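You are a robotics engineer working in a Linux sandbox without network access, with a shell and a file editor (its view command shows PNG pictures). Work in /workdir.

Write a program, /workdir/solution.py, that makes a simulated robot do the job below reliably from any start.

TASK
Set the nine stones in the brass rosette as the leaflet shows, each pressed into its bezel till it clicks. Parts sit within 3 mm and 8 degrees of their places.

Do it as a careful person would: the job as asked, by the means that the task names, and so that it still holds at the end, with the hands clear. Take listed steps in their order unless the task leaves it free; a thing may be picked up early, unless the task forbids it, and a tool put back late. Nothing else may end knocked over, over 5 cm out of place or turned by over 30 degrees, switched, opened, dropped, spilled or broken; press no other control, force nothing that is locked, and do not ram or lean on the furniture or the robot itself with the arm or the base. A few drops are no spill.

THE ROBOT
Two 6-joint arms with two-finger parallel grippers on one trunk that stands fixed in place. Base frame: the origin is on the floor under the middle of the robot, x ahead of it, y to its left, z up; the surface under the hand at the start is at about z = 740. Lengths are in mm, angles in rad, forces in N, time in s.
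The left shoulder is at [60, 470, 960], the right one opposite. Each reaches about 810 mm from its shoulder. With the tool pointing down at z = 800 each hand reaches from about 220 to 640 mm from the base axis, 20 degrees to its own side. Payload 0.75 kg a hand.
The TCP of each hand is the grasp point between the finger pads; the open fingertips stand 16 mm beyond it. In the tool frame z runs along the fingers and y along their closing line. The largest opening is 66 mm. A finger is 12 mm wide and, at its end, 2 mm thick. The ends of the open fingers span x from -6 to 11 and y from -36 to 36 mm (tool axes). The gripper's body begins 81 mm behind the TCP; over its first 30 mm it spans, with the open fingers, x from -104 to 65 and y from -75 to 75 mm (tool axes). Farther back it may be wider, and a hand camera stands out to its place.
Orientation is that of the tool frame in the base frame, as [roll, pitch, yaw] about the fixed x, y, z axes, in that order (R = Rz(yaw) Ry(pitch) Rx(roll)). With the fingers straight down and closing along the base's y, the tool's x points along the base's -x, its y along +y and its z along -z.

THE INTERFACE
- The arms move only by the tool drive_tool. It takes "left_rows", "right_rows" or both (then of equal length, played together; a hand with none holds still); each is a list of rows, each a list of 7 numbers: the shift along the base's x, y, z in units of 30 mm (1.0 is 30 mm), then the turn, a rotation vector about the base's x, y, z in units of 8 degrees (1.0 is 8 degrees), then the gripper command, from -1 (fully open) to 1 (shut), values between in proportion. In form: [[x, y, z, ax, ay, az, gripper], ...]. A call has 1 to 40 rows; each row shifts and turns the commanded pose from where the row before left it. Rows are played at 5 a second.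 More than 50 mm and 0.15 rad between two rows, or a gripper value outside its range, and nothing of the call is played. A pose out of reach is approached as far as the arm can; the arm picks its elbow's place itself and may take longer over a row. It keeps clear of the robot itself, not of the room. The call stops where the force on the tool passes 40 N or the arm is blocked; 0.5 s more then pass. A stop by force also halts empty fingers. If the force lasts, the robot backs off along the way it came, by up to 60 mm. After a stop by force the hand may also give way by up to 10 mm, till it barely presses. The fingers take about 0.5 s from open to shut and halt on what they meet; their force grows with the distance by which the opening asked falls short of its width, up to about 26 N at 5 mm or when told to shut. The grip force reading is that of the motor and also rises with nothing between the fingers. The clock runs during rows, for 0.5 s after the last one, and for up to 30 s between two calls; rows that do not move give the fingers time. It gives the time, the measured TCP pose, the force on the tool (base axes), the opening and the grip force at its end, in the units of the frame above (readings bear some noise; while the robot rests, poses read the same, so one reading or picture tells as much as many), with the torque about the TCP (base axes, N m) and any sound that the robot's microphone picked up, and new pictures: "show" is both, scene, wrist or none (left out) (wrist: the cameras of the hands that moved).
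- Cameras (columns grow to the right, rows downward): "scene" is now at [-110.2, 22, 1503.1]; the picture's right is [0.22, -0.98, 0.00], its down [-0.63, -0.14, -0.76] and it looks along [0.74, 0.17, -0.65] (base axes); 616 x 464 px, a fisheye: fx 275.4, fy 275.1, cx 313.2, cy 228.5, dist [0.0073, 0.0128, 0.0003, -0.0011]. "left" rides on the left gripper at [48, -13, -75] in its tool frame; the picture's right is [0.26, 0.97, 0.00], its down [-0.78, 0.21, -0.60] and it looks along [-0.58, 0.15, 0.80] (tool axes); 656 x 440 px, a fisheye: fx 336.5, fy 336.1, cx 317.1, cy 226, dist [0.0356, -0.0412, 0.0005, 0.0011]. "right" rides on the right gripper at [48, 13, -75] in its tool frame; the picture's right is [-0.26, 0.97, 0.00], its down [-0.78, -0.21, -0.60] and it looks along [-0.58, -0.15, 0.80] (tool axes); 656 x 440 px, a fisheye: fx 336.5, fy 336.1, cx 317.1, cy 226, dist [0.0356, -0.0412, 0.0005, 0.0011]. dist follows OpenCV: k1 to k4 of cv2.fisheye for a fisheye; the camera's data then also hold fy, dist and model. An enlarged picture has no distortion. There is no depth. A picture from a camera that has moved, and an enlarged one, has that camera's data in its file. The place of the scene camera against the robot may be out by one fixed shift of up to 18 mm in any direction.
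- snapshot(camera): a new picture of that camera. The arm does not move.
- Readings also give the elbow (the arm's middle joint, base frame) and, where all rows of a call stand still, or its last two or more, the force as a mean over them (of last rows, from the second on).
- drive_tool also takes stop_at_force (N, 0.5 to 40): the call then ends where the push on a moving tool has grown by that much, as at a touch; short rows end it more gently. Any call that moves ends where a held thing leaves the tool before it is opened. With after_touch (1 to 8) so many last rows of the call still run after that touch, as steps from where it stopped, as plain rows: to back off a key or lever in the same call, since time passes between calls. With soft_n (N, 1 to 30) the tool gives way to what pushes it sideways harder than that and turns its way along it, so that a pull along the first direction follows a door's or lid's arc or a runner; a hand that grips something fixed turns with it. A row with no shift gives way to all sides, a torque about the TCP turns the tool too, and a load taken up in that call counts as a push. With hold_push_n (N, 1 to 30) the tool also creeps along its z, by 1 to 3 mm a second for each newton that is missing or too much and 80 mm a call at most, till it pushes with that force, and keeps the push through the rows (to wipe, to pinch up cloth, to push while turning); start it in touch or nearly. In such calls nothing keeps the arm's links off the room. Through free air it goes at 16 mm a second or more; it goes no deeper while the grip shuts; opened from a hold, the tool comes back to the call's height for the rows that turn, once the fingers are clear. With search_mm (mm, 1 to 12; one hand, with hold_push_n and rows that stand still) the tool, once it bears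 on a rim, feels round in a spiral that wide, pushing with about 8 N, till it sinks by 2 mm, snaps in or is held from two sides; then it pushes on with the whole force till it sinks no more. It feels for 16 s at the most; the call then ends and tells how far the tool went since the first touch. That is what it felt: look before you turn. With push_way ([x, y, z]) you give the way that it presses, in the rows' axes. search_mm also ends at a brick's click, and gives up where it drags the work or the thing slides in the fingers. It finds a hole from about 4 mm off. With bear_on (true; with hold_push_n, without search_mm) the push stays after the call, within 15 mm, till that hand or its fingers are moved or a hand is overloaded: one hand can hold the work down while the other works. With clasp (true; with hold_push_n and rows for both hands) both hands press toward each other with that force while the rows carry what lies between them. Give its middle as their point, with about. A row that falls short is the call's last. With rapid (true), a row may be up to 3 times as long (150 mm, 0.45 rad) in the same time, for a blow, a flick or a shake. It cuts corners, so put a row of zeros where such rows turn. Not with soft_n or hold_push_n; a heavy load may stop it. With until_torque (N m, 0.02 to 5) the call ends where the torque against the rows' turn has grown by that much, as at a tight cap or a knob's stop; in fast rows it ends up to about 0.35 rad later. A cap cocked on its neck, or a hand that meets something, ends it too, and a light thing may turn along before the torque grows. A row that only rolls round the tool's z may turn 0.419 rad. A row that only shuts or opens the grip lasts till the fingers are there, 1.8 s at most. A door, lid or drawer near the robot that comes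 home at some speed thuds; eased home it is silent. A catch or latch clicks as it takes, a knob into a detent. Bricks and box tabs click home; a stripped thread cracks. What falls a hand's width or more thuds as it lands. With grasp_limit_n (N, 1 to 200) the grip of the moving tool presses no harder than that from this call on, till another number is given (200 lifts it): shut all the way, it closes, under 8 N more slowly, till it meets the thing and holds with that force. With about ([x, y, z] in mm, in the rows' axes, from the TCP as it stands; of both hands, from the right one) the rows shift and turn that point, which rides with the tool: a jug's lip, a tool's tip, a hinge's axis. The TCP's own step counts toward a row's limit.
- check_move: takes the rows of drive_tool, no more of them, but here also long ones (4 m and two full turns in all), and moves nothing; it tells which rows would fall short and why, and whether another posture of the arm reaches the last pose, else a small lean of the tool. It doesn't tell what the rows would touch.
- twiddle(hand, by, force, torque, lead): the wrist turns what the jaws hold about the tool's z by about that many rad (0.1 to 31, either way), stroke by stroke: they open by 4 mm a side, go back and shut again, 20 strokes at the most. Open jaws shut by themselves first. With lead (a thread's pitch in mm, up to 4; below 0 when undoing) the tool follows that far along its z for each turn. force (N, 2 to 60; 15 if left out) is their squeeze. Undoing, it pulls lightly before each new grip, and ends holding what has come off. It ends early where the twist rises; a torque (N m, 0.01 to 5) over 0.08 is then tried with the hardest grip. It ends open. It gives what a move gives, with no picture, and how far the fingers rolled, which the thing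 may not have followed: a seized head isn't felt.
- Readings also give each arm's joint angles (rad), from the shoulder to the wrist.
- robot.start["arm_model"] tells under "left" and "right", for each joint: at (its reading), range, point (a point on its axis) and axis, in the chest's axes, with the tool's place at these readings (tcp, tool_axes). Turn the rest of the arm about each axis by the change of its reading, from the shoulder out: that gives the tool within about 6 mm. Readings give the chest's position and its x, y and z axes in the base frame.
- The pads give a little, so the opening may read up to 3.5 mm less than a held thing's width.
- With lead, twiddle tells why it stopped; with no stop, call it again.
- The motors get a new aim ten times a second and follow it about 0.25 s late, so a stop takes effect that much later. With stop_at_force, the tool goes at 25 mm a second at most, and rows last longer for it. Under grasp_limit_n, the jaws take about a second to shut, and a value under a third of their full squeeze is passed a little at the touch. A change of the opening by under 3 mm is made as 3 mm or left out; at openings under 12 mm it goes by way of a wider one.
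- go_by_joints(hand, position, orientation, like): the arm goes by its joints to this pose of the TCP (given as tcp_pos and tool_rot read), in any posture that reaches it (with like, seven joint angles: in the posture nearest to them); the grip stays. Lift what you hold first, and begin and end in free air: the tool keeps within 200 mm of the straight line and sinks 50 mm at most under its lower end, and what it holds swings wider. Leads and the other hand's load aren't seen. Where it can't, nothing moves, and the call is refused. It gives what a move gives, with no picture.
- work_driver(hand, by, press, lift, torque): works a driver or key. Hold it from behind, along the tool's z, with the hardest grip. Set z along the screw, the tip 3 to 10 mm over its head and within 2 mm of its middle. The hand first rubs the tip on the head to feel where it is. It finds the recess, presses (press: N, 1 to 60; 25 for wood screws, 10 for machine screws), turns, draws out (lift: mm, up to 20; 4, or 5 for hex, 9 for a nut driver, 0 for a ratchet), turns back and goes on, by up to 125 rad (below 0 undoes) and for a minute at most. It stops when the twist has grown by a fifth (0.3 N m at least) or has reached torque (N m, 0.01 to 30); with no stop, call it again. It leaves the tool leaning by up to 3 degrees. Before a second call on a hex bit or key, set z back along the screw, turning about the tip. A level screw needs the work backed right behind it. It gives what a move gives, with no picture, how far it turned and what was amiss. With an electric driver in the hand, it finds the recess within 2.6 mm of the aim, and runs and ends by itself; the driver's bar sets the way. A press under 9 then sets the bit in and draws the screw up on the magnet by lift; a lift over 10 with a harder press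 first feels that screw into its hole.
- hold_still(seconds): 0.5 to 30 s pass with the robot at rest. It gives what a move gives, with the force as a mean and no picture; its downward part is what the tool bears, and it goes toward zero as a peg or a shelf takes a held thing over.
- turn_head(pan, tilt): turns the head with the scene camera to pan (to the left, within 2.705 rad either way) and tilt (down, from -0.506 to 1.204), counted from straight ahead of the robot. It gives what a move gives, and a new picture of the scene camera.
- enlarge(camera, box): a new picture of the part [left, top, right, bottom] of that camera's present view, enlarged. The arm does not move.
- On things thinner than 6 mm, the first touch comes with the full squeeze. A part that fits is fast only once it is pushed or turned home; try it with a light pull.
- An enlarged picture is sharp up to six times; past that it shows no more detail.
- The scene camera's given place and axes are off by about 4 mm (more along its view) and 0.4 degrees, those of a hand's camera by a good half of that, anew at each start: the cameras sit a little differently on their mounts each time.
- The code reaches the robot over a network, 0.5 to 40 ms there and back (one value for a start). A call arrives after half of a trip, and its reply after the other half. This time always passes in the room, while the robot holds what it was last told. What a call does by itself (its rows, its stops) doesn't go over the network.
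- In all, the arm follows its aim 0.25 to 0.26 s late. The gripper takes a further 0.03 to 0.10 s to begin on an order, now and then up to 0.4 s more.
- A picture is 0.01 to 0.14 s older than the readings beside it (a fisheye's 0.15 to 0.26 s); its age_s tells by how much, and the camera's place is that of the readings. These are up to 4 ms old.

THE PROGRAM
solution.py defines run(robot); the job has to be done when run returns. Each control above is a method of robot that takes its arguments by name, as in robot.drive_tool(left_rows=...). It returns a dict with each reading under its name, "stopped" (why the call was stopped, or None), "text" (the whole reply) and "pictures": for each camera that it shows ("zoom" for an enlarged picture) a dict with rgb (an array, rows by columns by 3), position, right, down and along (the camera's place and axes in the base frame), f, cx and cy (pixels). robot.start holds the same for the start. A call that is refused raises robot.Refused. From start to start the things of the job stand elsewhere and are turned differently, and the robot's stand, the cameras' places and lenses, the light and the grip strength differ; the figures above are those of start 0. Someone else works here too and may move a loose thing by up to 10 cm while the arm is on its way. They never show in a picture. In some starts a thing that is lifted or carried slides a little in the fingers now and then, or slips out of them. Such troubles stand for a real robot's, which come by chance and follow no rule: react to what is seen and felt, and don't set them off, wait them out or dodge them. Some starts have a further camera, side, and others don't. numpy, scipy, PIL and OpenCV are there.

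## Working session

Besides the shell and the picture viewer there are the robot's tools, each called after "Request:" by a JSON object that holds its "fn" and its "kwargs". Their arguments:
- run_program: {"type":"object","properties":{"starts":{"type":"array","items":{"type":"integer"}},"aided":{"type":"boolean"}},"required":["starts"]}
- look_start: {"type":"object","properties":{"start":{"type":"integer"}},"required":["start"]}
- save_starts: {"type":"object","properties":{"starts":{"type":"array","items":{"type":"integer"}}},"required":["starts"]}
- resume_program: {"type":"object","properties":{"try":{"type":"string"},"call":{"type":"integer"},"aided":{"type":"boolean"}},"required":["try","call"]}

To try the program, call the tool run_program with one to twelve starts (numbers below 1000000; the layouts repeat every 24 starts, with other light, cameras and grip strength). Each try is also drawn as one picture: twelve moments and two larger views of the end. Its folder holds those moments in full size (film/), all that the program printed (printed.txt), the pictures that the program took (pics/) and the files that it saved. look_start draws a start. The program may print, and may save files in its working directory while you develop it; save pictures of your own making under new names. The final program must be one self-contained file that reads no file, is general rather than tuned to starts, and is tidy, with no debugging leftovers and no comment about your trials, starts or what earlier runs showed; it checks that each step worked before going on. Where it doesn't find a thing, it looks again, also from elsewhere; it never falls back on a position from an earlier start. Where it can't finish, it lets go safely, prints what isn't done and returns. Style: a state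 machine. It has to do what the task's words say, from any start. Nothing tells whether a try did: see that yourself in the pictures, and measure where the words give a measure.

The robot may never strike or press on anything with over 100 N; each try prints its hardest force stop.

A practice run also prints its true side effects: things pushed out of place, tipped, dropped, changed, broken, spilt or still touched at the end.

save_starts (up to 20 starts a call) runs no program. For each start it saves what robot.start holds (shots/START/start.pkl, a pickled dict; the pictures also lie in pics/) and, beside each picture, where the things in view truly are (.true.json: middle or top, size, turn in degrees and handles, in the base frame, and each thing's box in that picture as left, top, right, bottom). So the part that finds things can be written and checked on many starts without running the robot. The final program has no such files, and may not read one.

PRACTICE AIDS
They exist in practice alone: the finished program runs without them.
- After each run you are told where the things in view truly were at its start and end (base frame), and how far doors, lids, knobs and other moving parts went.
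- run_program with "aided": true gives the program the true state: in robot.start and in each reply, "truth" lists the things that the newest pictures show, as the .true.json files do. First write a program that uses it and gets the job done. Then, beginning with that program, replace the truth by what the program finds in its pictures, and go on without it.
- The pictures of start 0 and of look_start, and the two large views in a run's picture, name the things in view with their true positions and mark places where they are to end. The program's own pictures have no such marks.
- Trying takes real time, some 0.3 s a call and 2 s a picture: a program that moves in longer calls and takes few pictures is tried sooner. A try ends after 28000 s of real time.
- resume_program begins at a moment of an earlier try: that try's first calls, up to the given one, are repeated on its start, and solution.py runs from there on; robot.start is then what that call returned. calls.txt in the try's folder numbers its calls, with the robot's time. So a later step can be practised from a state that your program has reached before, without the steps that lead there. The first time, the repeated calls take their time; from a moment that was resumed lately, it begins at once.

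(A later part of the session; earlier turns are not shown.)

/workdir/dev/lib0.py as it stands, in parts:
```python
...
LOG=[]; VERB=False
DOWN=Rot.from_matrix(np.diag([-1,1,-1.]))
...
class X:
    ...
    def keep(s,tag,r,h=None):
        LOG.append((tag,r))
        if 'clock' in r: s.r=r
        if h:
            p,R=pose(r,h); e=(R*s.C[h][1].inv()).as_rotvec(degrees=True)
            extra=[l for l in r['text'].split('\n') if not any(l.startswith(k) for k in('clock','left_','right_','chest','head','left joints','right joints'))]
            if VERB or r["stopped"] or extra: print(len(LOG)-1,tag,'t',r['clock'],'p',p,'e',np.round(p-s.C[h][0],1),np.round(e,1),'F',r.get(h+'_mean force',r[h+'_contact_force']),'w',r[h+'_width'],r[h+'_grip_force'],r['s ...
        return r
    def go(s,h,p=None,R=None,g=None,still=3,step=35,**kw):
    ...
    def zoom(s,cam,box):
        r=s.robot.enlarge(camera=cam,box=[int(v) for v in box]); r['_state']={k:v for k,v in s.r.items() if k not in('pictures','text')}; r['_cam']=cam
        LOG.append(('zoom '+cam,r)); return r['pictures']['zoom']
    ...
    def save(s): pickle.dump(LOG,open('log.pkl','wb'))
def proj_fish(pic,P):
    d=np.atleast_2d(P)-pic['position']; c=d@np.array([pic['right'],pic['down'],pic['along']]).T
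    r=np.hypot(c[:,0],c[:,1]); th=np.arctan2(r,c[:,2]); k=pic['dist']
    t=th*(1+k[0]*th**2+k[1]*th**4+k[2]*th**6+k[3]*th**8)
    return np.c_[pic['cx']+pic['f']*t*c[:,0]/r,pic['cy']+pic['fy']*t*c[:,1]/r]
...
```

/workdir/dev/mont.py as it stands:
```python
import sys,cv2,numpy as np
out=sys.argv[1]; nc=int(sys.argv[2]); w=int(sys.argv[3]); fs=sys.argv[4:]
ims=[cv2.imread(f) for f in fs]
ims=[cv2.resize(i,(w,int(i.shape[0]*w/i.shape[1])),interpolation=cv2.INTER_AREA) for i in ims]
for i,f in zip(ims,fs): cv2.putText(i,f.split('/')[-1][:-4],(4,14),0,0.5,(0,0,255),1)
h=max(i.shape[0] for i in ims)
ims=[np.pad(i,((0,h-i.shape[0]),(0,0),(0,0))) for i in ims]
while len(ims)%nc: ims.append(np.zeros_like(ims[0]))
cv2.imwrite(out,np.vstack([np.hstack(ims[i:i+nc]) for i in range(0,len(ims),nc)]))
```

View /workdir/start0/pics/000_scene.png

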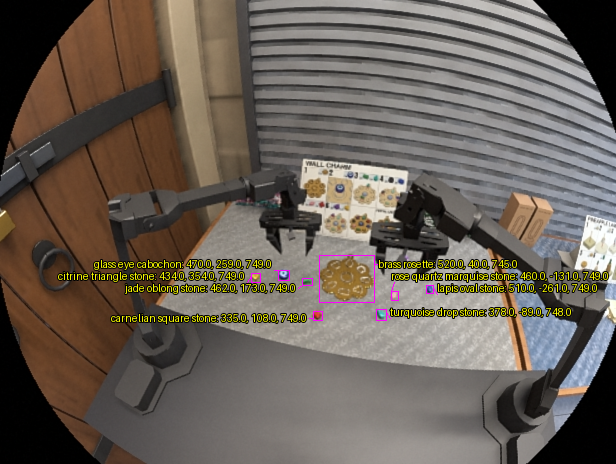

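```bash
cd /workdir; python3 - <<'E'
import json,pickle,numpy as np
for s in range(12):
    d=pickle.load(open(f'shots/{s}/start.pkl','rb'))
    T=json.load(open(f'shots/{s}/pics/000_scene.true.json'))['things']
    print(s,d['left_tcp_pos'],d['right_tcp_pos'],d['head pan, tilt'], list(d['pictures']))
    print('   ',[(t['name'].split()[-1][:6],[round(x) for x in t['centre'][:2]]) for t in T])
print(d.keys()); print(T[0], T[3])
print(d['text'])
E
ls runs/006_start6/pics | head -50; ls runs/005_start0/pics
```

```text
0 [374.4, 182.4, 989.5] [277.5, -78.4, 1071.7] [0.223, 0.707] ['scene', 'right', 'left']
    [('stone', [378, -89]), ('stone', [335, 108]), ('stone', [510, -261]), ('stone', [434, 354]), ('stone', [462, 173]), ('stone', [460, -131]), ('stone', [635, 203]), ('stone', [642, -170]), ('caboch', [470, 259]), ('rosett', [520, 40])]
1 [351.2, 226.0, 1066.6] [281.4, -63.5, 1063.2] [-0.087, 0.785] ['scene', 'right', 'left', 'side']
    [('stone', [396, 319]), ('stone', [532, -102]), ('stone', [351, 8]), ('stone', [362, 167]), ('stone', [334, -86]), ('stone', [533, -166]), ('stone', [531, 209]), ('stone', [630, -190]), ('caboch', [675, 152]), ('rosett', [520, 40])]
2 [342.6, 237.8, 997.4] [343.8, -74.9, 1025.8] [-0.209, 0.859] ['scene', 'right', 'left', 'side']
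    [('stone', [589, 211]), ('stone', [549, -218]), ('stone', [314, -258]), ('stone', [633, 153]), ('stone', [541, 151]), ('stone', [667, -198]), ('stone', [439, 164]), ('stone', [488, -336]), ('caboch', [551, 93]), ('rosett', [520, -60])]
3 [373.8, 297.7, 1061.5] [345.5, -68.3, 1003.7] [0.316, 0.925] ['scene', 'right', 'left']
    [('stone', [534, 259]), ('stone', [418, -112]), ('stone', [416, -9]), ('stone', [454, 207]), ('stone', [602, -194]), ('stone', [459, 155]), ('stone', [491, -188]), ('caboch', [361, 61]), ('rosett', [570, -10])]
4 [325.4, 135.7, 989.5] [377.6, -176.1, 980.8] [-0.007, 0.565] ['scene', 'right', 'left']
    [('stone', [326, 115]), ('stone', [645, -229]), ('stone', [554, -242]), ('stone', [462, 329]), ('stone', [561, 138]), ('stone', [318, -222]), ('stone', [505, 146]), ('stone', [365, -169]), ('caboch', [389, 51]), ('rosett', [570, -10])]
5 [415.0, 353.2, 974.2] [287.2, -18.7, 1035.1] [-0.023, 0.778] ['scene', 'right', 'left', 'side']
    [('stone', [392, 311]), ('stone', [555, -127]), ('stone', [570, -236]), ('stone', [352, 159]), ('stone', [485, 327]), ('stone', [321, -125]), ('stone', [439, 188]), ('stone', [629, -109]), ('caboch', [340, 64]), ('rosett', [520, 40])]
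6 [367.2, 197.7, 987.1] [333.4, -114.1, 1049.0] [-0.112, 1.058] ['scene', 'right', 'left', 'side']
    [('stone', [575, 224]), ('stone', [231, -226]), ('stone', [321, -159]), ('stone', [544, 108]), ('stone', [596, -385]), ('stone', [478, 94]), ('stone', [389, -308]), ('caboch', [368, 176]), ('rosett', [520, -110])]
7 [376.6, 309.5, 1017.7] [284.9, -46.1, 1068.4] [-0.354, 0.866] ['scene', 'right', 'left']
    [('stone', [350, 355]), ('stone', [605, -103]), ('stone', [491, -229]), ('stone', [469, 274]), ('stone', [347, 14]), ('stone', [456, 169]), ('stone', [619, 183]), ('stone', [668, 76]), ('caboch', [602, 238]), ('rosett', [520, 40])]
8 [283.5, 54.7, 1070.5] [381.3, -245.1, 993.7] [-0.642, 1.058] ['scene', 'right', 'left']
    [('stone', [496, -246]), ('stone', [435, -248]), ('stone', [330, -29]), ('stone', [486, 103]), ('stone', [381, 130]), ('stone', [499, -344]), ('stone', [588, 92]), ('stone', [616, -427]), ('caboch', [377, -180]), ('rosett', [520, -110])]
9 [409.4, 236.6, 985.4] [346.6, -62.4, 973.6] [0.119, 0.665] ['scene', 'right', 'left', 'side']
    [('stone', [488, 131]), ('stone', [589, -287]), ('stone', [283, -176]), ('stone', [252, 27]), ('stone', [350, 36]), ('stone', [367, -117]), ('stone', [543, 263]), ('stone', [348, -283]), ('caboch', [675, 184]), ('rosett', [520, -60])]
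10 [311.2, 167.4, 1063.5] [277.5, -79.3, 1056.2] [0.496, 0.934] ['scene', 'right', 'left', 'side']
    [('stone', [349, -40]), ('stone', [611, -141]), ('stone', [397, -176]), ('stone', [625, 306]), ('stone', [676, 166]), ('stone', [330, 60]), ('stone', [356, 128]), ('stone', [502, -189]), ('caboch', [456, 292]), ('rosett', [520, 40])]
11 [348.1, 230.3, 972.0] [284.1, -46.1, 1051.0] [0.363, 0.672] ['scene', 'right', 'left']
    [('stone', [414, 275]), ('stone', [367, -127]), ('stone', [291, 6]), ('stone', [415, 345]), ('stone', [500, -105]), ('stone', [573, -219]), ('stone', [342, 82]), ('stone', [477, 200]), ('caboch', [586, 240]), ('rosett', [520, 40])]
dict_keys(['stopped', 'text', 'clock', 'left_tcp_pos', 'left_tool_rot', 'left_contact_force', 'left_moment', 'left_width', 'left_grip_force', 'left_joint angles', 'left_elbow', 'right_tcp_pos', 'right_tool_rot', 'right_contact_force', 'right_moment', 'right_width', 'right_grip_force', 'right_joint angles', 'right_elbow', 'chest position', 'chest axes', 'head pan, tilt', 'pictures', 'arm_model'])
{'name': 'turquoise drop stone', 'centre': [414.0, 275.0, 748.0], 'size': [22.0, 32.0, 17.0], 'yaw': -147.0, 'tilt': 0, 'foot_top_z': [740.0, 757.0], 'box': [301, 290, 311, 297]} {'name': 'citrine triangle stone', 'centre': [415.0, 345.0, 749.0], 'size': [27.0, 27.0, 17.0], 'yaw': 11.0, 'tilt': 0, 'foot_top_z': [740.0, 757.0]}
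clock: 0.0
left_tcp_pos: [348.1, 230.3, 972.0]
left_tool_rot: [3.133, -0.011, 3.14]
left_contact_force: [1.0, -0.7, 0.2]
left_moment: [0.01, -0.02, 0.04]
left_width: 65.9
left_grip_force: 0.0
left_joint angles: [0.693, 0.099, 0.0, 1.745, 0.002, 1.311, 0.691]
left_elbow: [127.9, 413.0, 1253.0]
right_tcp_pos: [284.1, -46.1, 1051.0]
right_tool_rot: [-3.126, -0.009, -3.138]
right_contact_force: [-0.2, -0.3, -0.1]
right_moment: [0.01, -0.03, 0.0]
right_width: 65.9
right_grip_force: 0.1
right_joint angles: [1.084, 0.463, 0.0, 0.944, 0.002, 1.752, 1.08]
right_elbow: [148.0, -305.0, 1202.0]
chest position: [-0.1, -0.2, 960.0]
chest axes: [[1.0, -0.0002, 0.0], [0.0002, 1.0, 0.0], [0.0, 0.0, 1.0]]
head pan, tilt: [0.363, 0.672]
000_left.json
000_left.png
000_right.json
000_right.png
000_scene.json
000_scene.png
000_side.json
000_side.png
004_scene.json
004_scene.png
005_zoom.json
005_zoom.png
006_zoom.json
006_zoom.png
015_zoom.json
015_zoom.png
017_zoom.json
017_zoom.png
020_zoom.json
020_zoom.png
022_zoom.json
022_zoom.png
024_zoom.json
024_zoom.png
027_zoom.json
027_zoom.png
029_zoom.json
029_zoom.png
031_zoom.json
031_zoom.png
034_zoom.json
034_zoom.png
036_zoom.json
036_zoom.png
038_zoom.json
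038_zoom.png
040_zoom.json
040_zoom.png
044_zoom.json
044_zoom.png
046_zoom.json
046_zoom.png
049_zoom.json
049_zoom.png
051_zoom.json
051_zoom.png
053_zoom.json
053_zoom.png
056_zoom.json
056_zoom.png
000_left.json
000_left.png
000_right.json
000_right.png
000_scene.json
000_scene.png
078_left.json
078_left.png
079_zoom.json
079_zoom.png
083_left.json
083_left.png
084_zoom.json
084_zoom.png
088_left.json
088_left.png
089_zoom.json
089_zoom.png
093_left.json
093_left.png
094_zoom.json
094_zoom.png
098_left.json
098_left.png
099_zoom.json
099_zoom.png
103_left.json
103_left.png
104_zoom.json
104_zoom.png
108_left.json
108_left.png
109_zoom.json
109_zoom.png
113_left.json
113_left.png
114_zoom.json
114_zoom.png
118_left.json
118_left.png
119_zoom.json
119_zoom.png
122_left.json
122_left.png
123_zoom.json
123_zoom.png
130_right.json
130_right.png
131_zoom.json
131_zoom.png
134_right.json
134_right.png
136_zoom.json
136_zoom.png
139_right.json
139_right.png
140_zoom.json
140_zoom.png
144_right.json
144_right.png
145_zoom.json
145_zoom.png
148_right.json
148_right.png
149_zoom.json
149_zoom.png
153_right.json
153_right.png
154_zoom.json
154_zoom.png
157_right.json
157_right.png
159_zoom.json
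159_zoom.png
162_right.json
162_right.png
163_zoom.json
163_zoom.png
```

```bash
cd /workdir; python3 dev/mont.py pics/a.png 3 520 runs/006_start6/pics/005_zoom.png runs/006_start6/pics/006_zoom.png runs/006_start6/pics/015_zoom.png runs/006_start6/pics/040_zoom.png runs/005_start0/pics/078_left.png runs/005_start0/pics/079_zoom.png; ls runs/003_start0/pics runs/004_start0/pics runs/007_start0/pics runs/002_start1/pics | grep png; ls pics
```

```text
000_left.png
000_right.png
000_scene.png
000_side.png
000_left.png
000_right.png
000_scene.png
001_left.png
002_right.png
004_scene.png
005_zoom.png
006_zoom.png
007_zoom.png
008_left.png
009_zoom.png
010_left.png
012_zoom.png
013_left.png
014_left.png
015_left.png
016_left.png
018_left.png
019_left.png
020_left.png
000_left.png
000_right.png
000_scene.png
004_scene.png
005_zoom.png
007_zoom.png
008_left.png
010_zoom.png
011_left.png
012_zoom.png
013_left.png
015_zoom.png
016_left.png
017_zoom.png
018_left.png
019_zoom.png
020_left.png
022_left.png
023_left.png
024_left.png
026_left.png
000_left.png
000_right.png
000_scene.png
a.png
b.png
```

View /workdir/pics/a.png

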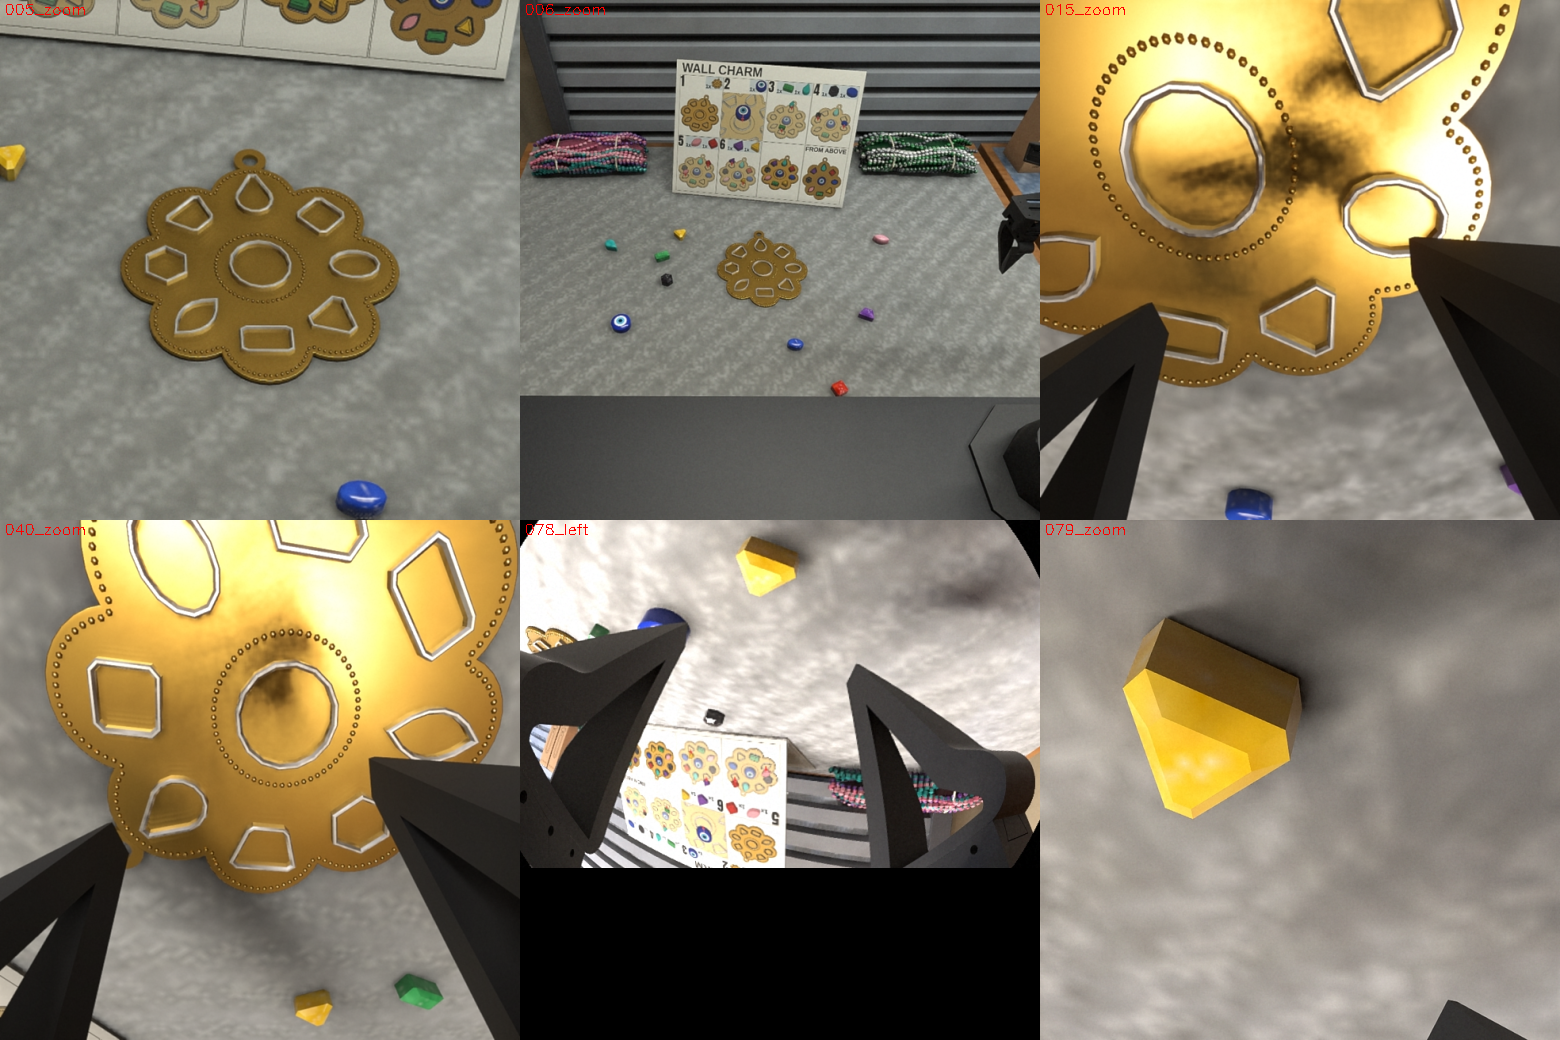

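```bash
cd /workdir; df -h . | tail -1; cat dev/lib0.py > solution.py; cat >> solution.py <<'E'

def run(robot):
    x=X(robot)
    for h,s in(('left',1),('right',-1)): x.go(h,[300,450*s,1000],DOWN)
    r=x.keep('head',robot.turn_head(pan=0,tilt=0.87)); pic=r['pictures']['scene']
    u=proj_fish(pic,np.array([[a,b,740.] for a in(190,800) for b in(-540,540)])); c=(u.min(0)+u.max(0))/2; w=(u.max(0)-u.min(0)).max()/2
    x.zoom('scene',[c[0]-w,c[1]-w,c[0]+w,c[1]+w])
    for t in r['truth']:
        c=proj_fish(pic,np.array([t['centre']]))[0]; w=52
        if 'rosette' in t['name'] or np.random.RandomState(int(t['centre'][0])).rand()<0.45:
            x.zoom('scene',[c[0]-w,c[1]-w,c[0]+w,c[1]+w]); LOG[-1][1]['_name']=t['name']
    for h,s in(('left',1),('right',-1)):
        x.go(h,[400,330*s,880],DOWN,g=-1); x.zoom(h,[150,20,490,360])
        x.go(h,g=0.3); x.zoom(h,[150,20,490,360])
    for tag,r in LOG:
        for p in r.get('pictures',{}).values(): p['rgb']=cv2.imencode('.png',p['rgb'])[1]
    x.save()
E
```

```text
/dev/vda        252G  1.7G   80G   2% /
```

Request:
{"fn": "run_program", "kwargs": {"starts": [0,1,2,3,4,5,6,7,8,9,10,11], "aided": true}}

```text
start 0: the program ran to its end; ended at 15 s after 14 calls; force stops 0; side effects: none; picture: runs/008_start0/film.png
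truly, at the start (base frame, mm): turquoise drop stone middle [378.0, -89.0, 748.0], turned -37.0 degrees; carnelian square stone middle [335.0, 108.0, 749.0], turned 18.0 degrees; lapis oval stone middle [510.0, -261.0, 749.0], turned 2.0 degrees; citrine triangle stone middle [434.0, 354.0, 749.0], turned 7.0 degrees; jade oblong stone middle [462.0, 173.0, 749.0], turned -63.0 degrees; rose quartz marquise stone middle [460.0, -131.0, 749.0], turned 110.0 degrees; onyx hexagon stone middle [635.0, 203.0, 749.0], turned 42.0 degrees; amethyst trapeze stone middle [642.0, -170.0, 748.0], turned 26.0 degrees; glass eye cabochon middle [470.0, 259.0, 749.0], turned 70.0 degrees; brass rosette middle [520.0, 40.0, 745.0], turned -90.0 degrees
truly, at the end (base frame, mm): turquoise drop stone middle [378.0, -89.0, 748.0], turned -37.0 degrees; carnelian square stone middle [335.0, 108.0, 749.0], turned 18.0 degrees; lapis oval stone middle [510.0, -261.0, 749.0], turned 2.0 degrees; citrine triangle stone middle [434.0, 354.0, 749.0], turned 7.0 degrees; jade oblong stone middle [462.0, 173.0, 749.0], turned -63.0 degrees; rose quartz marquise stone middle [460.0, -131.0, 749.0], turned 110.0 degrees; onyx hexagon stone middle [635.0, 203.0, 749.0], turned 42.0 degrees; glass eye cabochon middle [470.0, 259.0, 749.0], turned 70.0 degrees; brass rosette middle [520.0, 40.0, 745.0], turned -90.0 degrees

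start 1: the program ran to its end; ended at 15 s after 18 calls; force stops 0; side effects: none; picture: runs/008_start1/film.png
truly, at the start (base frame, mm): turquoise drop stone middle [396.0, 319.0, 748.0], turned 64.0 degrees; carnelian square stone middle [532.0, -102.0, 749.0], turned -113.0 degrees; lapis oval stone middle [351.0, 8.0, 749.0], turned 49.0 degrees; citrine triangle stone middle [362.0, 167.0, 749.0], turned 100.0 degrees; jade oblong stone middle [334.0, -86.0, 749.0], turned 90.0 degrees; rose quartz marquise stone middle [533.0, -166.0, 749.0], turned -145.0 degrees; onyx hexagon stone middle [531.0, 209.0, 749.0], turned -18.0 degrees; amethyst trapeze stone middle [630.0, -190.0, 748.0], turned -9.0 degrees; glass eye cabochon middle [675.0, 152.0, 749.0], turned 0.0 degrees; brass rosette middle [520.0, 40.0, 745.0], turned -90.0 degrees
truly, at the end (base frame, mm): turquoise drop stone middle [396.0, 319.0, 748.0], turned 64.0 degrees; carnelian square stone middle [532.0, -102.0, 749.0], turned -113.0 degrees; lapis oval stone middle [351.0, 8.0, 749.0], turned 49.0 degrees; citrine triangle stone middle [362.0, 167.0, 749.0], turned 100.0 degrees; jade oblong stone middle [334.0, -86.0, 749.0], turned 90.0 degrees; rose quartz marquise stone middle [533.0, -166.0, 749.0], turned -145.0 degrees; onyx hexagon stone middle [531.0, 209.0, 749.0], turned -18.0 degrees; glass eye cabochon middle [675.0, 152.0, 749.0], turned 0.0 degrees; brass rosette middle [520.0, 40.0, 745.0], turned -90.0 degrees

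start 2: the program ran to its end; ended at 15 s after 15 calls; force stops 0; side effects: none; picture: runs/008_start2/film.png
truly, at the start (base frame, mm): turquoise drop stone middle [589.0, 211.0, 748.0], turned 29.0 degrees; carnelian square stone middle [549.0, -218.0, 749.0], turned 141.0 degrees; lapis oval stone middle [314.0, -258.0, 749.0], turned 38.0 degrees; citrine triangle stone middle [633.0, 153.0, 749.0], turned -21.0 degrees; jade oblong stone middle [541.0, 151.0, 749.0], turned -148.0 degrees; rose quartz marquise stone middle [667.0, -198.0, 749.0], turned 30.0 degrees; onyx hexagon stone middle [439.0, 164.0, 749.0], turned -144.0 degrees; amethyst trapeze stone middle [488.0, -336.0, 748.0], turned -78.0 degrees; glass eye cabochon middle [551.0, 93.0, 749.0], turned 127.0 degrees; brass rosette middle [520.0, -60.0, 745.0], turned -90.0 degrees
truly, at the end (base frame, mm): turquoise drop stone middle [589.0, 211.0, 748.0], turned 29.0 degrees; lapis oval stone middle [314.0, -258.0, 749.0], turned 38.0 degrees; citrine triangle stone middle [633.0, 153.0, 749.0], turned -21.0 degrees; jade oblong stone middle [541.0, 151.0, 749.0], turned -148.0 degrees; onyx hexagon stone middle [439.0, 164.0, 749.0], turned -144.0 degrees; amethyst trapeze stone middle [488.0, -336.0, 748.0], turned -78.0 degrees; glass eye cabochon middle [551.0, 93.0, 749.0], turned 127.0 degrees; brass rosette middle [520.0, -60.0, 745.0], turned -90.0 degrees

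start 3: the program ran to its end; ended at 15 s after 18 calls; force stops 0; side effects: none; picture: runs/008_start3/film.png
truly, at the start (base frame, mm): turquoise drop stone middle [534.0, 259.0, 748.0], turned -17.0 degrees; carnelian square stone middle [418.0, -112.0, 749.0], turned 8.0 degrees; lapis oval stone middle [416.0, -9.0, 749.0], turned -83.0 degrees; jade oblong stone middle [454.0, 207.0, 749.0], turned 7.0 degrees; rose quartz marquise stone middle [602.0, -194.0, 749.0], turned 33.0 degrees; onyx hexagon stone middle [459.0, 155.0, 749.0], turned 8.0 degrees; amethyst trapeze stone middle [491.0, -188.0, 748.0], turned 157.0 degrees; glass eye cabochon middle [361.0, 61.0, 749.0], turned 176.0 degrees; brass rosette middle [570.0, -10.0, 745.0], turned -90.0 degrees
truly, at the end (base frame, mm): turquoise drop stone middle [534.0, 259.0, 748.0], turned -17.0 degrees; carnelian square stone middle [418.0, -112.0, 749.0], turned 8.0 degrees; lapis oval stone middle [416.0, -9.0, 749.0], turned -83.0 degrees; citrine triangle stone middle [541.0, 120.0, 749.0], turned 0.0 degrees; jade oblong stone middle [454.0, 207.0, 749.0], turned 7.0 degrees; rose quartz marquise stone middle [602.0, -194.0, 749.0], turned 33.0 degrees; onyx hexagon stone middle [459.0, 155.0, 749.0], turned 8.0 degrees; amethyst trapeze stone middle [491.0, -188.0, 748.0], turned 157.0 degrees; glass eye cabochon middle [361.0, 61.0, 749.0], turned 176.0 degrees; brass rosette middle [570.0, -10.0, 745.0], turned -90.0 degrees

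start 4: the program ran to its end; ended at 15 s after 14 calls; force stops 0; side effects: none; picture: runs/008_start4/film.png
truly, at the start (base frame, mm): turquoise drop stone middle [326.0, 115.0, 748.0], turned 81.0 degrees; carnelian square stone middle [645.0, -229.0, 749.0], turned 37.0 degrees; lapis oval stone middle [554.0, -242.0, 749.0], turned 164.0 degrees; citrine triangle stone middle [462.0, 329.0, 749.0], turned 70.0 degrees; jade oblong stone middle [561.0, 138.0, 749.0], turned -165.0 degrees; rose quartz marquise stone middle [318.0, -222.0, 749.0], turned -76.0 degrees; onyx hexagon stone middle [505.0, 146.0, 749.0], turned 176.0 degrees; amethyst trapeze stone middle [365.0, -169.0, 748.0], turned -116.0 degrees; glass eye cabochon middle [389.0, 51.0, 749.0], turned -131.0 degrees; brass rosette middle [570.0, -10.0, 745.0], turned -90.0 degrees
truly, at the end (base frame, mm): turquoise drop stone middle [326.0, 115.0, 748.0], turned 81.0 degrees; citrine triangle stone middle [462.0, 329.0, 749.0], turned 70.0 degrees; jade oblong stone middle [561.0, 138.0, 749.0], turned -165.0 degrees; rose quartz marquise stone middle [318.0, -222.0, 749.0], turned -76.0 degrees; onyx hexagon stone middle [505.0, 146.0, 749.0], turned 176.0 degrees; amethyst trapeze stone middle [365.0, -169.0, 748.0], turned -116.0 degrees; glass eye cabochon middle [389.0, 51.0, 749.0], turned -131.0 degrees; brass rosette middle [570.0, -10.0, 745.0], turned -90.0 degrees

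start 5: the program ran to its end; ended at 15 s after 14 calls; force stops 0; side effects: none; picture: runs/008_start5/film.png
truly, at the start (base frame, mm): turquoise drop stone middle [392.0, 311.0, 748.0], turned 118.0 degrees; carnelian square stone middle [555.0, -127.0, 749.0], turned 23.0 degrees; lapis oval stone middle [570.0, -236.0, 749.0], turned 38.0 degrees; citrine triangle stone middle [352.0, 159.0, 749.0], turned 29.0 degrees; jade oblong stone middle [485.0, 327.0, 749.0], turned 149.0 degrees; rose quartz marquise stone middle [321.0, -125.0, 749.0], turned 164.0 degrees; onyx hexagon stone middle [439.0, 188.0, 749.0], turned -72.0 degrees; amethyst trapeze stone middle [629.0, -109.0, 748.0], turned 6.0 degrees; glass eye cabochon middle [340.0, 64.0, 749.0], turned -85.0 degrees; brass rosette middle [520.0, 40.0, 745.0], turned -90.0 degrees
truly, at the end (base frame, mm): turquoise drop stone middle [392.0, 311.0, 748.0], turned 118.0 degrees; carnelian square stone middle [555.0, -127.0, 749.0], turned 23.0 degrees; citrine triangle stone middle [352.0, 159.0, 749.0], turned 29.0 degrees; jade oblong stone middle [485.0, 327.0, 749.0], turned 149.0 degrees; rose quartz marquise stone middle [321.0, -125.0, 749.0], turned 164.0 degrees; onyx hexagon stone middle [439.0, 188.0, 749.0], turned -72.0 degrees; glass eye cabochon middle [340.0, 64.0, 749.0], turned -85.0 degrees; brass rosette middle [520.0, 40.0, 745.0], turned -90.0 degrees

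start 6: the program ran to its end; ended at 15 s after 16 calls; force stops 0; side effects: none; picture: runs/008_start6/film.png
truly, at the start (base frame, mm): turquoise drop stone middle [575.0, 224.0, 748.0], turned 142.0 degrees; carnelian square stone middle [231.0, -226.0, 749.0], turned -109.0 degrees; lapis oval stone middle [321.0, -159.0, 749.0], turned -98.0 degrees; jade oblong stone middle [544.0, 108.0, 749.0], turned 114.0 degrees; rose quartz marquise stone middle [596.0, -385.0, 749.0], turned -156.0 degrees; onyx hexagon stone middle [478.0, 94.0, 749.0], turned 43.0 degrees; amethyst trapeze stone middle [389.0, -308.0, 748.0], turned 20.0 degrees; glass eye cabochon middle [368.0, 176.0, 749.0], turned 132.0 degrees; brass rosette middle [520.0, -110.0, 745.0], turned -90.0 degrees
truly, at the end (base frame, mm): turquoise drop stone middle [575.0, 224.0, 748.0], turned 142.0 degrees; carnelian square stone middle [231.0, -226.0, 749.0], turned -109.0 degrees; lapis oval stone middle [321.0, -159.0, 749.0], turned -98.0 degrees; citrine triangle stone middle [611.0, 70.0, 749.0], turned 116.0 degrees; jade oblong stone middle [544.0, 108.0, 749.0], turned 114.0 degrees; rose quartz marquise stone middle [596.0, -385.0, 749.0], turned -156.0 degrees; onyx hexagon stone middle [478.0, 94.0, 749.0], turned 43.0 degrees; amethyst trapeze stone middle [389.0, -308.0, 748.0], turned 20.0 degrees; glass eye cabochon middle [368.0, 176.0, 749.0], turned 132.0 degrees; brass rosette middle [520.0, -110.0, 745.0], turned -90.0 degrees

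start 7: the program ran to its end; ended at 15 s after 18 calls; force stops 0; side effects: none; picture: runs/008_start7/film.png
truly, at the start (base frame, mm): turquoise drop stone middle [350.0, 355.0, 748.0], turned -2.0 degrees; carnelian square stone middle [605.0, -103.0, 749.0], turned 1.0 degrees; lapis oval stone middle [491.0, -229.0, 749.0], turned -159.0 degrees; citrine triangle stone middle [469.0, 274.0, 749.0], turned -45.0 degrees; jade oblong stone middle [347.0, 14.0, 749.0], turned 13.0 degrees; rose quartz marquise stone middle [456.0, 169.0, 749.0], turned 68.0 degrees; onyx hexagon stone middle [619.0, 183.0, 749.0], turned 97.0 degrees; amethyst trapeze stone middle [668.0, 76.0, 748.0], turned 78.0 degrees; glass eye cabochon middle [602.0, 238.0, 749.0], turned -89.0 degrees; brass rosette middle [520.0, 40.0, 745.0], turned -90.0 degrees
truly, at the end (base frame, mm): turquoise drop stone middle [350.0, 355.0, 748.0], turned -2.0 degrees; lapis oval stone middle [491.0, -229.0, 749.0], turned -159.0 degrees; citrine triangle stone middle [469.0, 274.0, 749.0], turned -45.0 degrees; jade oblong stone middle [347.0, 14.0, 749.0], turned 13.0 degrees; rose quartz marquise stone middle [456.0, 169.0, 749.0], turned 68.0 degrees; onyx hexagon stone middle [619.0, 183.0, 749.0], turned 97.0 degrees; amethyst trapeze stone middle [668.0, 76.0, 748.0], turned 78.0 degrees; glass eye cabochon middle [602.0, 238.0, 749.0], turned -89.0 degrees; brass rosette middle [520.0, 40.0, 745.0], turned -90.0 degrees

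start 8: the program ran to its end; ended at 16 s after 15 calls; force stops 0; side effects: none; picture: runs/008_start8/film.png
truly, at the start (base frame, mm): turquoise drop stone middle [496.0, -246.0, 748.0], turned -87.0 degrees; carnelian square stone middle [435.0, -248.0, 749.0], turned 142.0 degrees; lapis oval stone middle [330.0, -29.0, 749.0], turned 141.0 degrees; citrine triangle stone middle [486.0, 103.0, 749.0], turned -116.0 degrees; jade oblong stone middle [381.0, 130.0, 749.0], turned -120.0 degrees; rose quartz marquise stone middle [499.0, -344.0, 749.0], turned -143.0 degrees; onyx hexagon stone middle [588.0, 92.0, 749.0], turned 56.0 degrees; amethyst trapeze stone middle [616.0, -427.0, 748.0], turned 97.0 degrees; glass eye cabochon middle [377.0, -180.0, 749.0], turned -91.0 degrees; brass rosette middle [520.0, -110.0, 745.0], turned -90.0 degrees
truly, at the end (base frame, mm): turquoise drop stone middle [496.0, -246.0, 748.0], turned -87.0 degrees; carnelian square stone middle [435.0, -248.0, 749.0], turned 142.0 degrees; lapis oval stone middle [330.0, -29.0, 749.0], turned 141.0 degrees; citrine triangle stone middle [486.0, 103.0, 749.0], turned -116.0 degrees; jade oblong stone middle [381.0, 130.0, 749.0], turned -120.0 degrees; rose quartz marquise stone middle [499.0, -344.0, 749.0], turned -143.0 degrees; onyx hexagon stone middle [588.0, 92.0, 749.0], turned 56.0 degrees; amethyst trapeze stone middle [616.0, -427.0, 748.0], turned 97.0 degrees; glass eye cabochon middle [377.0, -180.0, 749.0], turned -91.0 degrees; brass rosette middle [520.0, -110.0, 745.0], turned -90.0 degrees

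start 9: the program ran to its end; ended at 16 s after 17 calls; force stops 0; side effects: none; picture: runs/008_start9/film.png
truly, at the start (base frame, mm): turquoise drop stone middle [488.0, 131.0, 748.0], turned -154.0 degrees; carnelian square stone middle [589.0, -287.0, 749.0], turned -111.0 degrees; lapis oval stone middle [283.0, -176.0, 749.0], turned -21.0 degrees; citrine triangle stone middle [252.0, 27.0, 749.0], turned 82.0 degrees; jade oblong stone middle [350.0, 36.0, 749.0], turned -54.0 degrees; rose quartz marquise stone middle [367.0, -117.0, 749.0], turned -3.0 degrees; onyx hexagon stone middle [543.0, 263.0, 749.0], turned 87.0 degrees; amethyst trapeze stone middle [348.0, -283.0, 748.0], turned 131.0 degrees; glass eye cabochon middle [675.0, 184.0, 749.0], turned -9.0 degrees; brass rosette middle [520.0, -60.0, 745.0], turned -90.0 degrees
truly, at the end (base frame, mm): turquoise drop stone middle [488.0, 131.0, 748.0], turned -154.0 degrees; carnelian square stone middle [589.0, -287.0, 749.0], turned -111.0 degrees; lapis oval stone middle [283.0, -176.0, 749.0], turned -21.0 degrees; citrine triangle stone middle [252.0, 27.0, 749.0], turned 82.0 degrees; jade oblong stone middle [350.0, 36.0, 749.0], turned -54.0 degrees; rose quartz marquise stone middle [367.0, -117.0, 749.0], turned -3.0 degrees; onyx hexagon stone middle [543.0, 263.0, 749.0], turned 87.0 degrees; amethyst trapeze stone middle [348.0, -283.0, 748.0], turned 131.0 degrees; glass eye cabochon middle [675.0, 184.0, 749.0], turned -9.0 degrees; brass rosette middle [520.0, -60.0, 745.0], turned -90.0 degrees

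start 10: the program ran to its end; ended at 16 s after 18 calls; force stops 0; side effects: none; picture: runs/008_start10/film.png
truly, at the start (base frame, mm): turquoise drop stone middle [349.0, -40.0, 748.0], turned -120.0 degrees; carnelian square stone middle [611.0, -141.0, 749.0], turned -23.0 degrees; lapis oval stone middle [397.0, -176.0, 749.0], turned 121.0 degrees; citrine triangle stone middle [625.0, 306.0, 749.0], turned -120.0 degrees; jade oblong stone middle [676.0, 166.0, 749.0], turned -133.0 degrees; rose quartz marquise stone middle [330.0, 60.0, 749.0], turned 33.0 degrees; onyx hexagon stone middle [356.0, 128.0, 749.0], turned 98.0 degrees; amethyst trapeze stone middle [502.0, -189.0, 748.0], turned -45.0 degrees; glass eye cabochon middle [456.0, 292.0, 749.0], turned -8.0 degrees; brass rosette middle [520.0, 40.0, 745.0], turned -90.0 degrees
truly, at the end (base frame, mm): turquoise drop stone middle [349.0, -40.0, 748.0], turned -120.0 degrees; lapis oval stone middle [397.0, -176.0, 749.0], turned 121.0 degrees; citrine triangle stone middle [625.0, 306.0, 749.0], turned -120.0 degrees; jade oblong stone middle [676.0, 166.0, 749.0], turned -133.0 degrees; rose quartz marquise stone middle [330.0, 60.0, 749.0], turned 33.0 degrees; onyx hexagon stone middle [356.0, 128.0, 749.0], turned 98.0 degrees; amethyst trapeze stone middle [502.0, -189.0, 748.0], turned -45.0 degrees; glass eye cabochon middle [456.0, 292.0, 749.0], turned -8.0 degrees; brass rosette middle [520.0, 40.0, 745.0], turned -90.0 degrees

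start 11: the program ran to its end; ended at 16 s after 19 calls; force stops 0; side effects: none; picture: runs/008_start11/film.png
truly, at the start (base frame, mm): turquoise drop stone middle [414.0, 275.0, 748.0], turned -147.0 degrees; carnelian square stone middle [367.0, -127.0, 749.0], turned -158.0 degrees; lapis oval stone middle [291.0, 6.0, 749.0], turned -160.0 degrees; citrine triangle stone middle [415.0, 345.0, 749.0], turned 11.0 degrees; jade oblong stone middle [500.0, -105.0, 749.0], turned 159.0 degrees; rose quartz marquise stone middle [573.0, -219.0, 749.0], turned 32.0 degrees; onyx hexagon stone middle [342.0, 82.0, 749.0], turned -62.0 degrees; amethyst trapeze stone middle [477.0, 200.0, 748.0], turned -82.0 degrees; glass eye cabochon middle [586.0, 240.0, 749.0], turned 116.0 degrees; brass rosette middle [520.0, 40.0, 745.0], turned -90.0 degrees
truly, at the end (base frame, mm): turquoise drop stone middle [414.0, 275.0, 748.0], turned -147.0 degrees; carnelian square stone middle [367.0, -127.0, 749.0], turned -158.0 degrees; lapis oval stone middle [291.0, 6.0, 749.0], turned -160.0 degrees; citrine triangle stone middle [415.0, 345.0, 749.0], turned 11.0 degrees; jade oblong stone middle [500.0, -105.0, 749.0], turned 159.0 degrees; rose quartz marquise stone middle [573.0, -219.0, 749.0], turned 32.0 degrees; onyx hexagon stone middle [342.0, 82.0, 749.0], turned -62.0 degrees; amethyst trapeze stone middle [477.0, 200.0, 748.0], turned -82.0 degrees; glass eye cabochon middle [586.0, 240.0, 749.0], turned 116.0 degrees; brass rosette middle [520.0, 40.0, 745.0], turned -90.0 degrees
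```

```bash
cd /workdir; cat > dev/load.py <<'E'
import pickle, cv2, numpy as np, json
def load(run):
    L=pickle.load(open(f'/workdir/runs/{run}/log.pkl','rb'))
    for tag,r in L:
        for p in r.get('pictures',{}).values():
            if p['rgb'].ndim<3: p['rgb']=cv2.imdecode(p['rgb'],1)
    return L
def grid(ims,nc,out='/workdir/pics/a.png'):
    ims=[np.ascontiguousarray(i) for i in ims]
    while len(ims)%nc: ims.append(np.zeros_like(ims[0]))
    cv2.imwrite(out,np.vstack([np.hstack(ims[i:i+nc]) for i in range(0,len(ims),nc)])[:,:,::-1])
E
python3 - <<'E'
import sys; sys.path.insert(0,'dev')
from load import *
ims=[]
for s in range(12):
    L=load(f'008_start{s}'); z=[r for t,r in L if t=='zoom scene'][0]['pictures']['zoom']
    ims.append(cv2.resize(z['rgb'][40:540],(492,400),interpolation=cv2.INTER_AREA))
print(z['f'],z['cx'],z['cy'],z['position'],z.keys())
grid(ims,3)
E
```

```text
379.1 309.6 274.3 [-117.3   -0.  1487.9] dict_keys(['position', 'right', 'down', 'along', 'f', 'cx', 'cy', 'age_s', 'rgb'])
```

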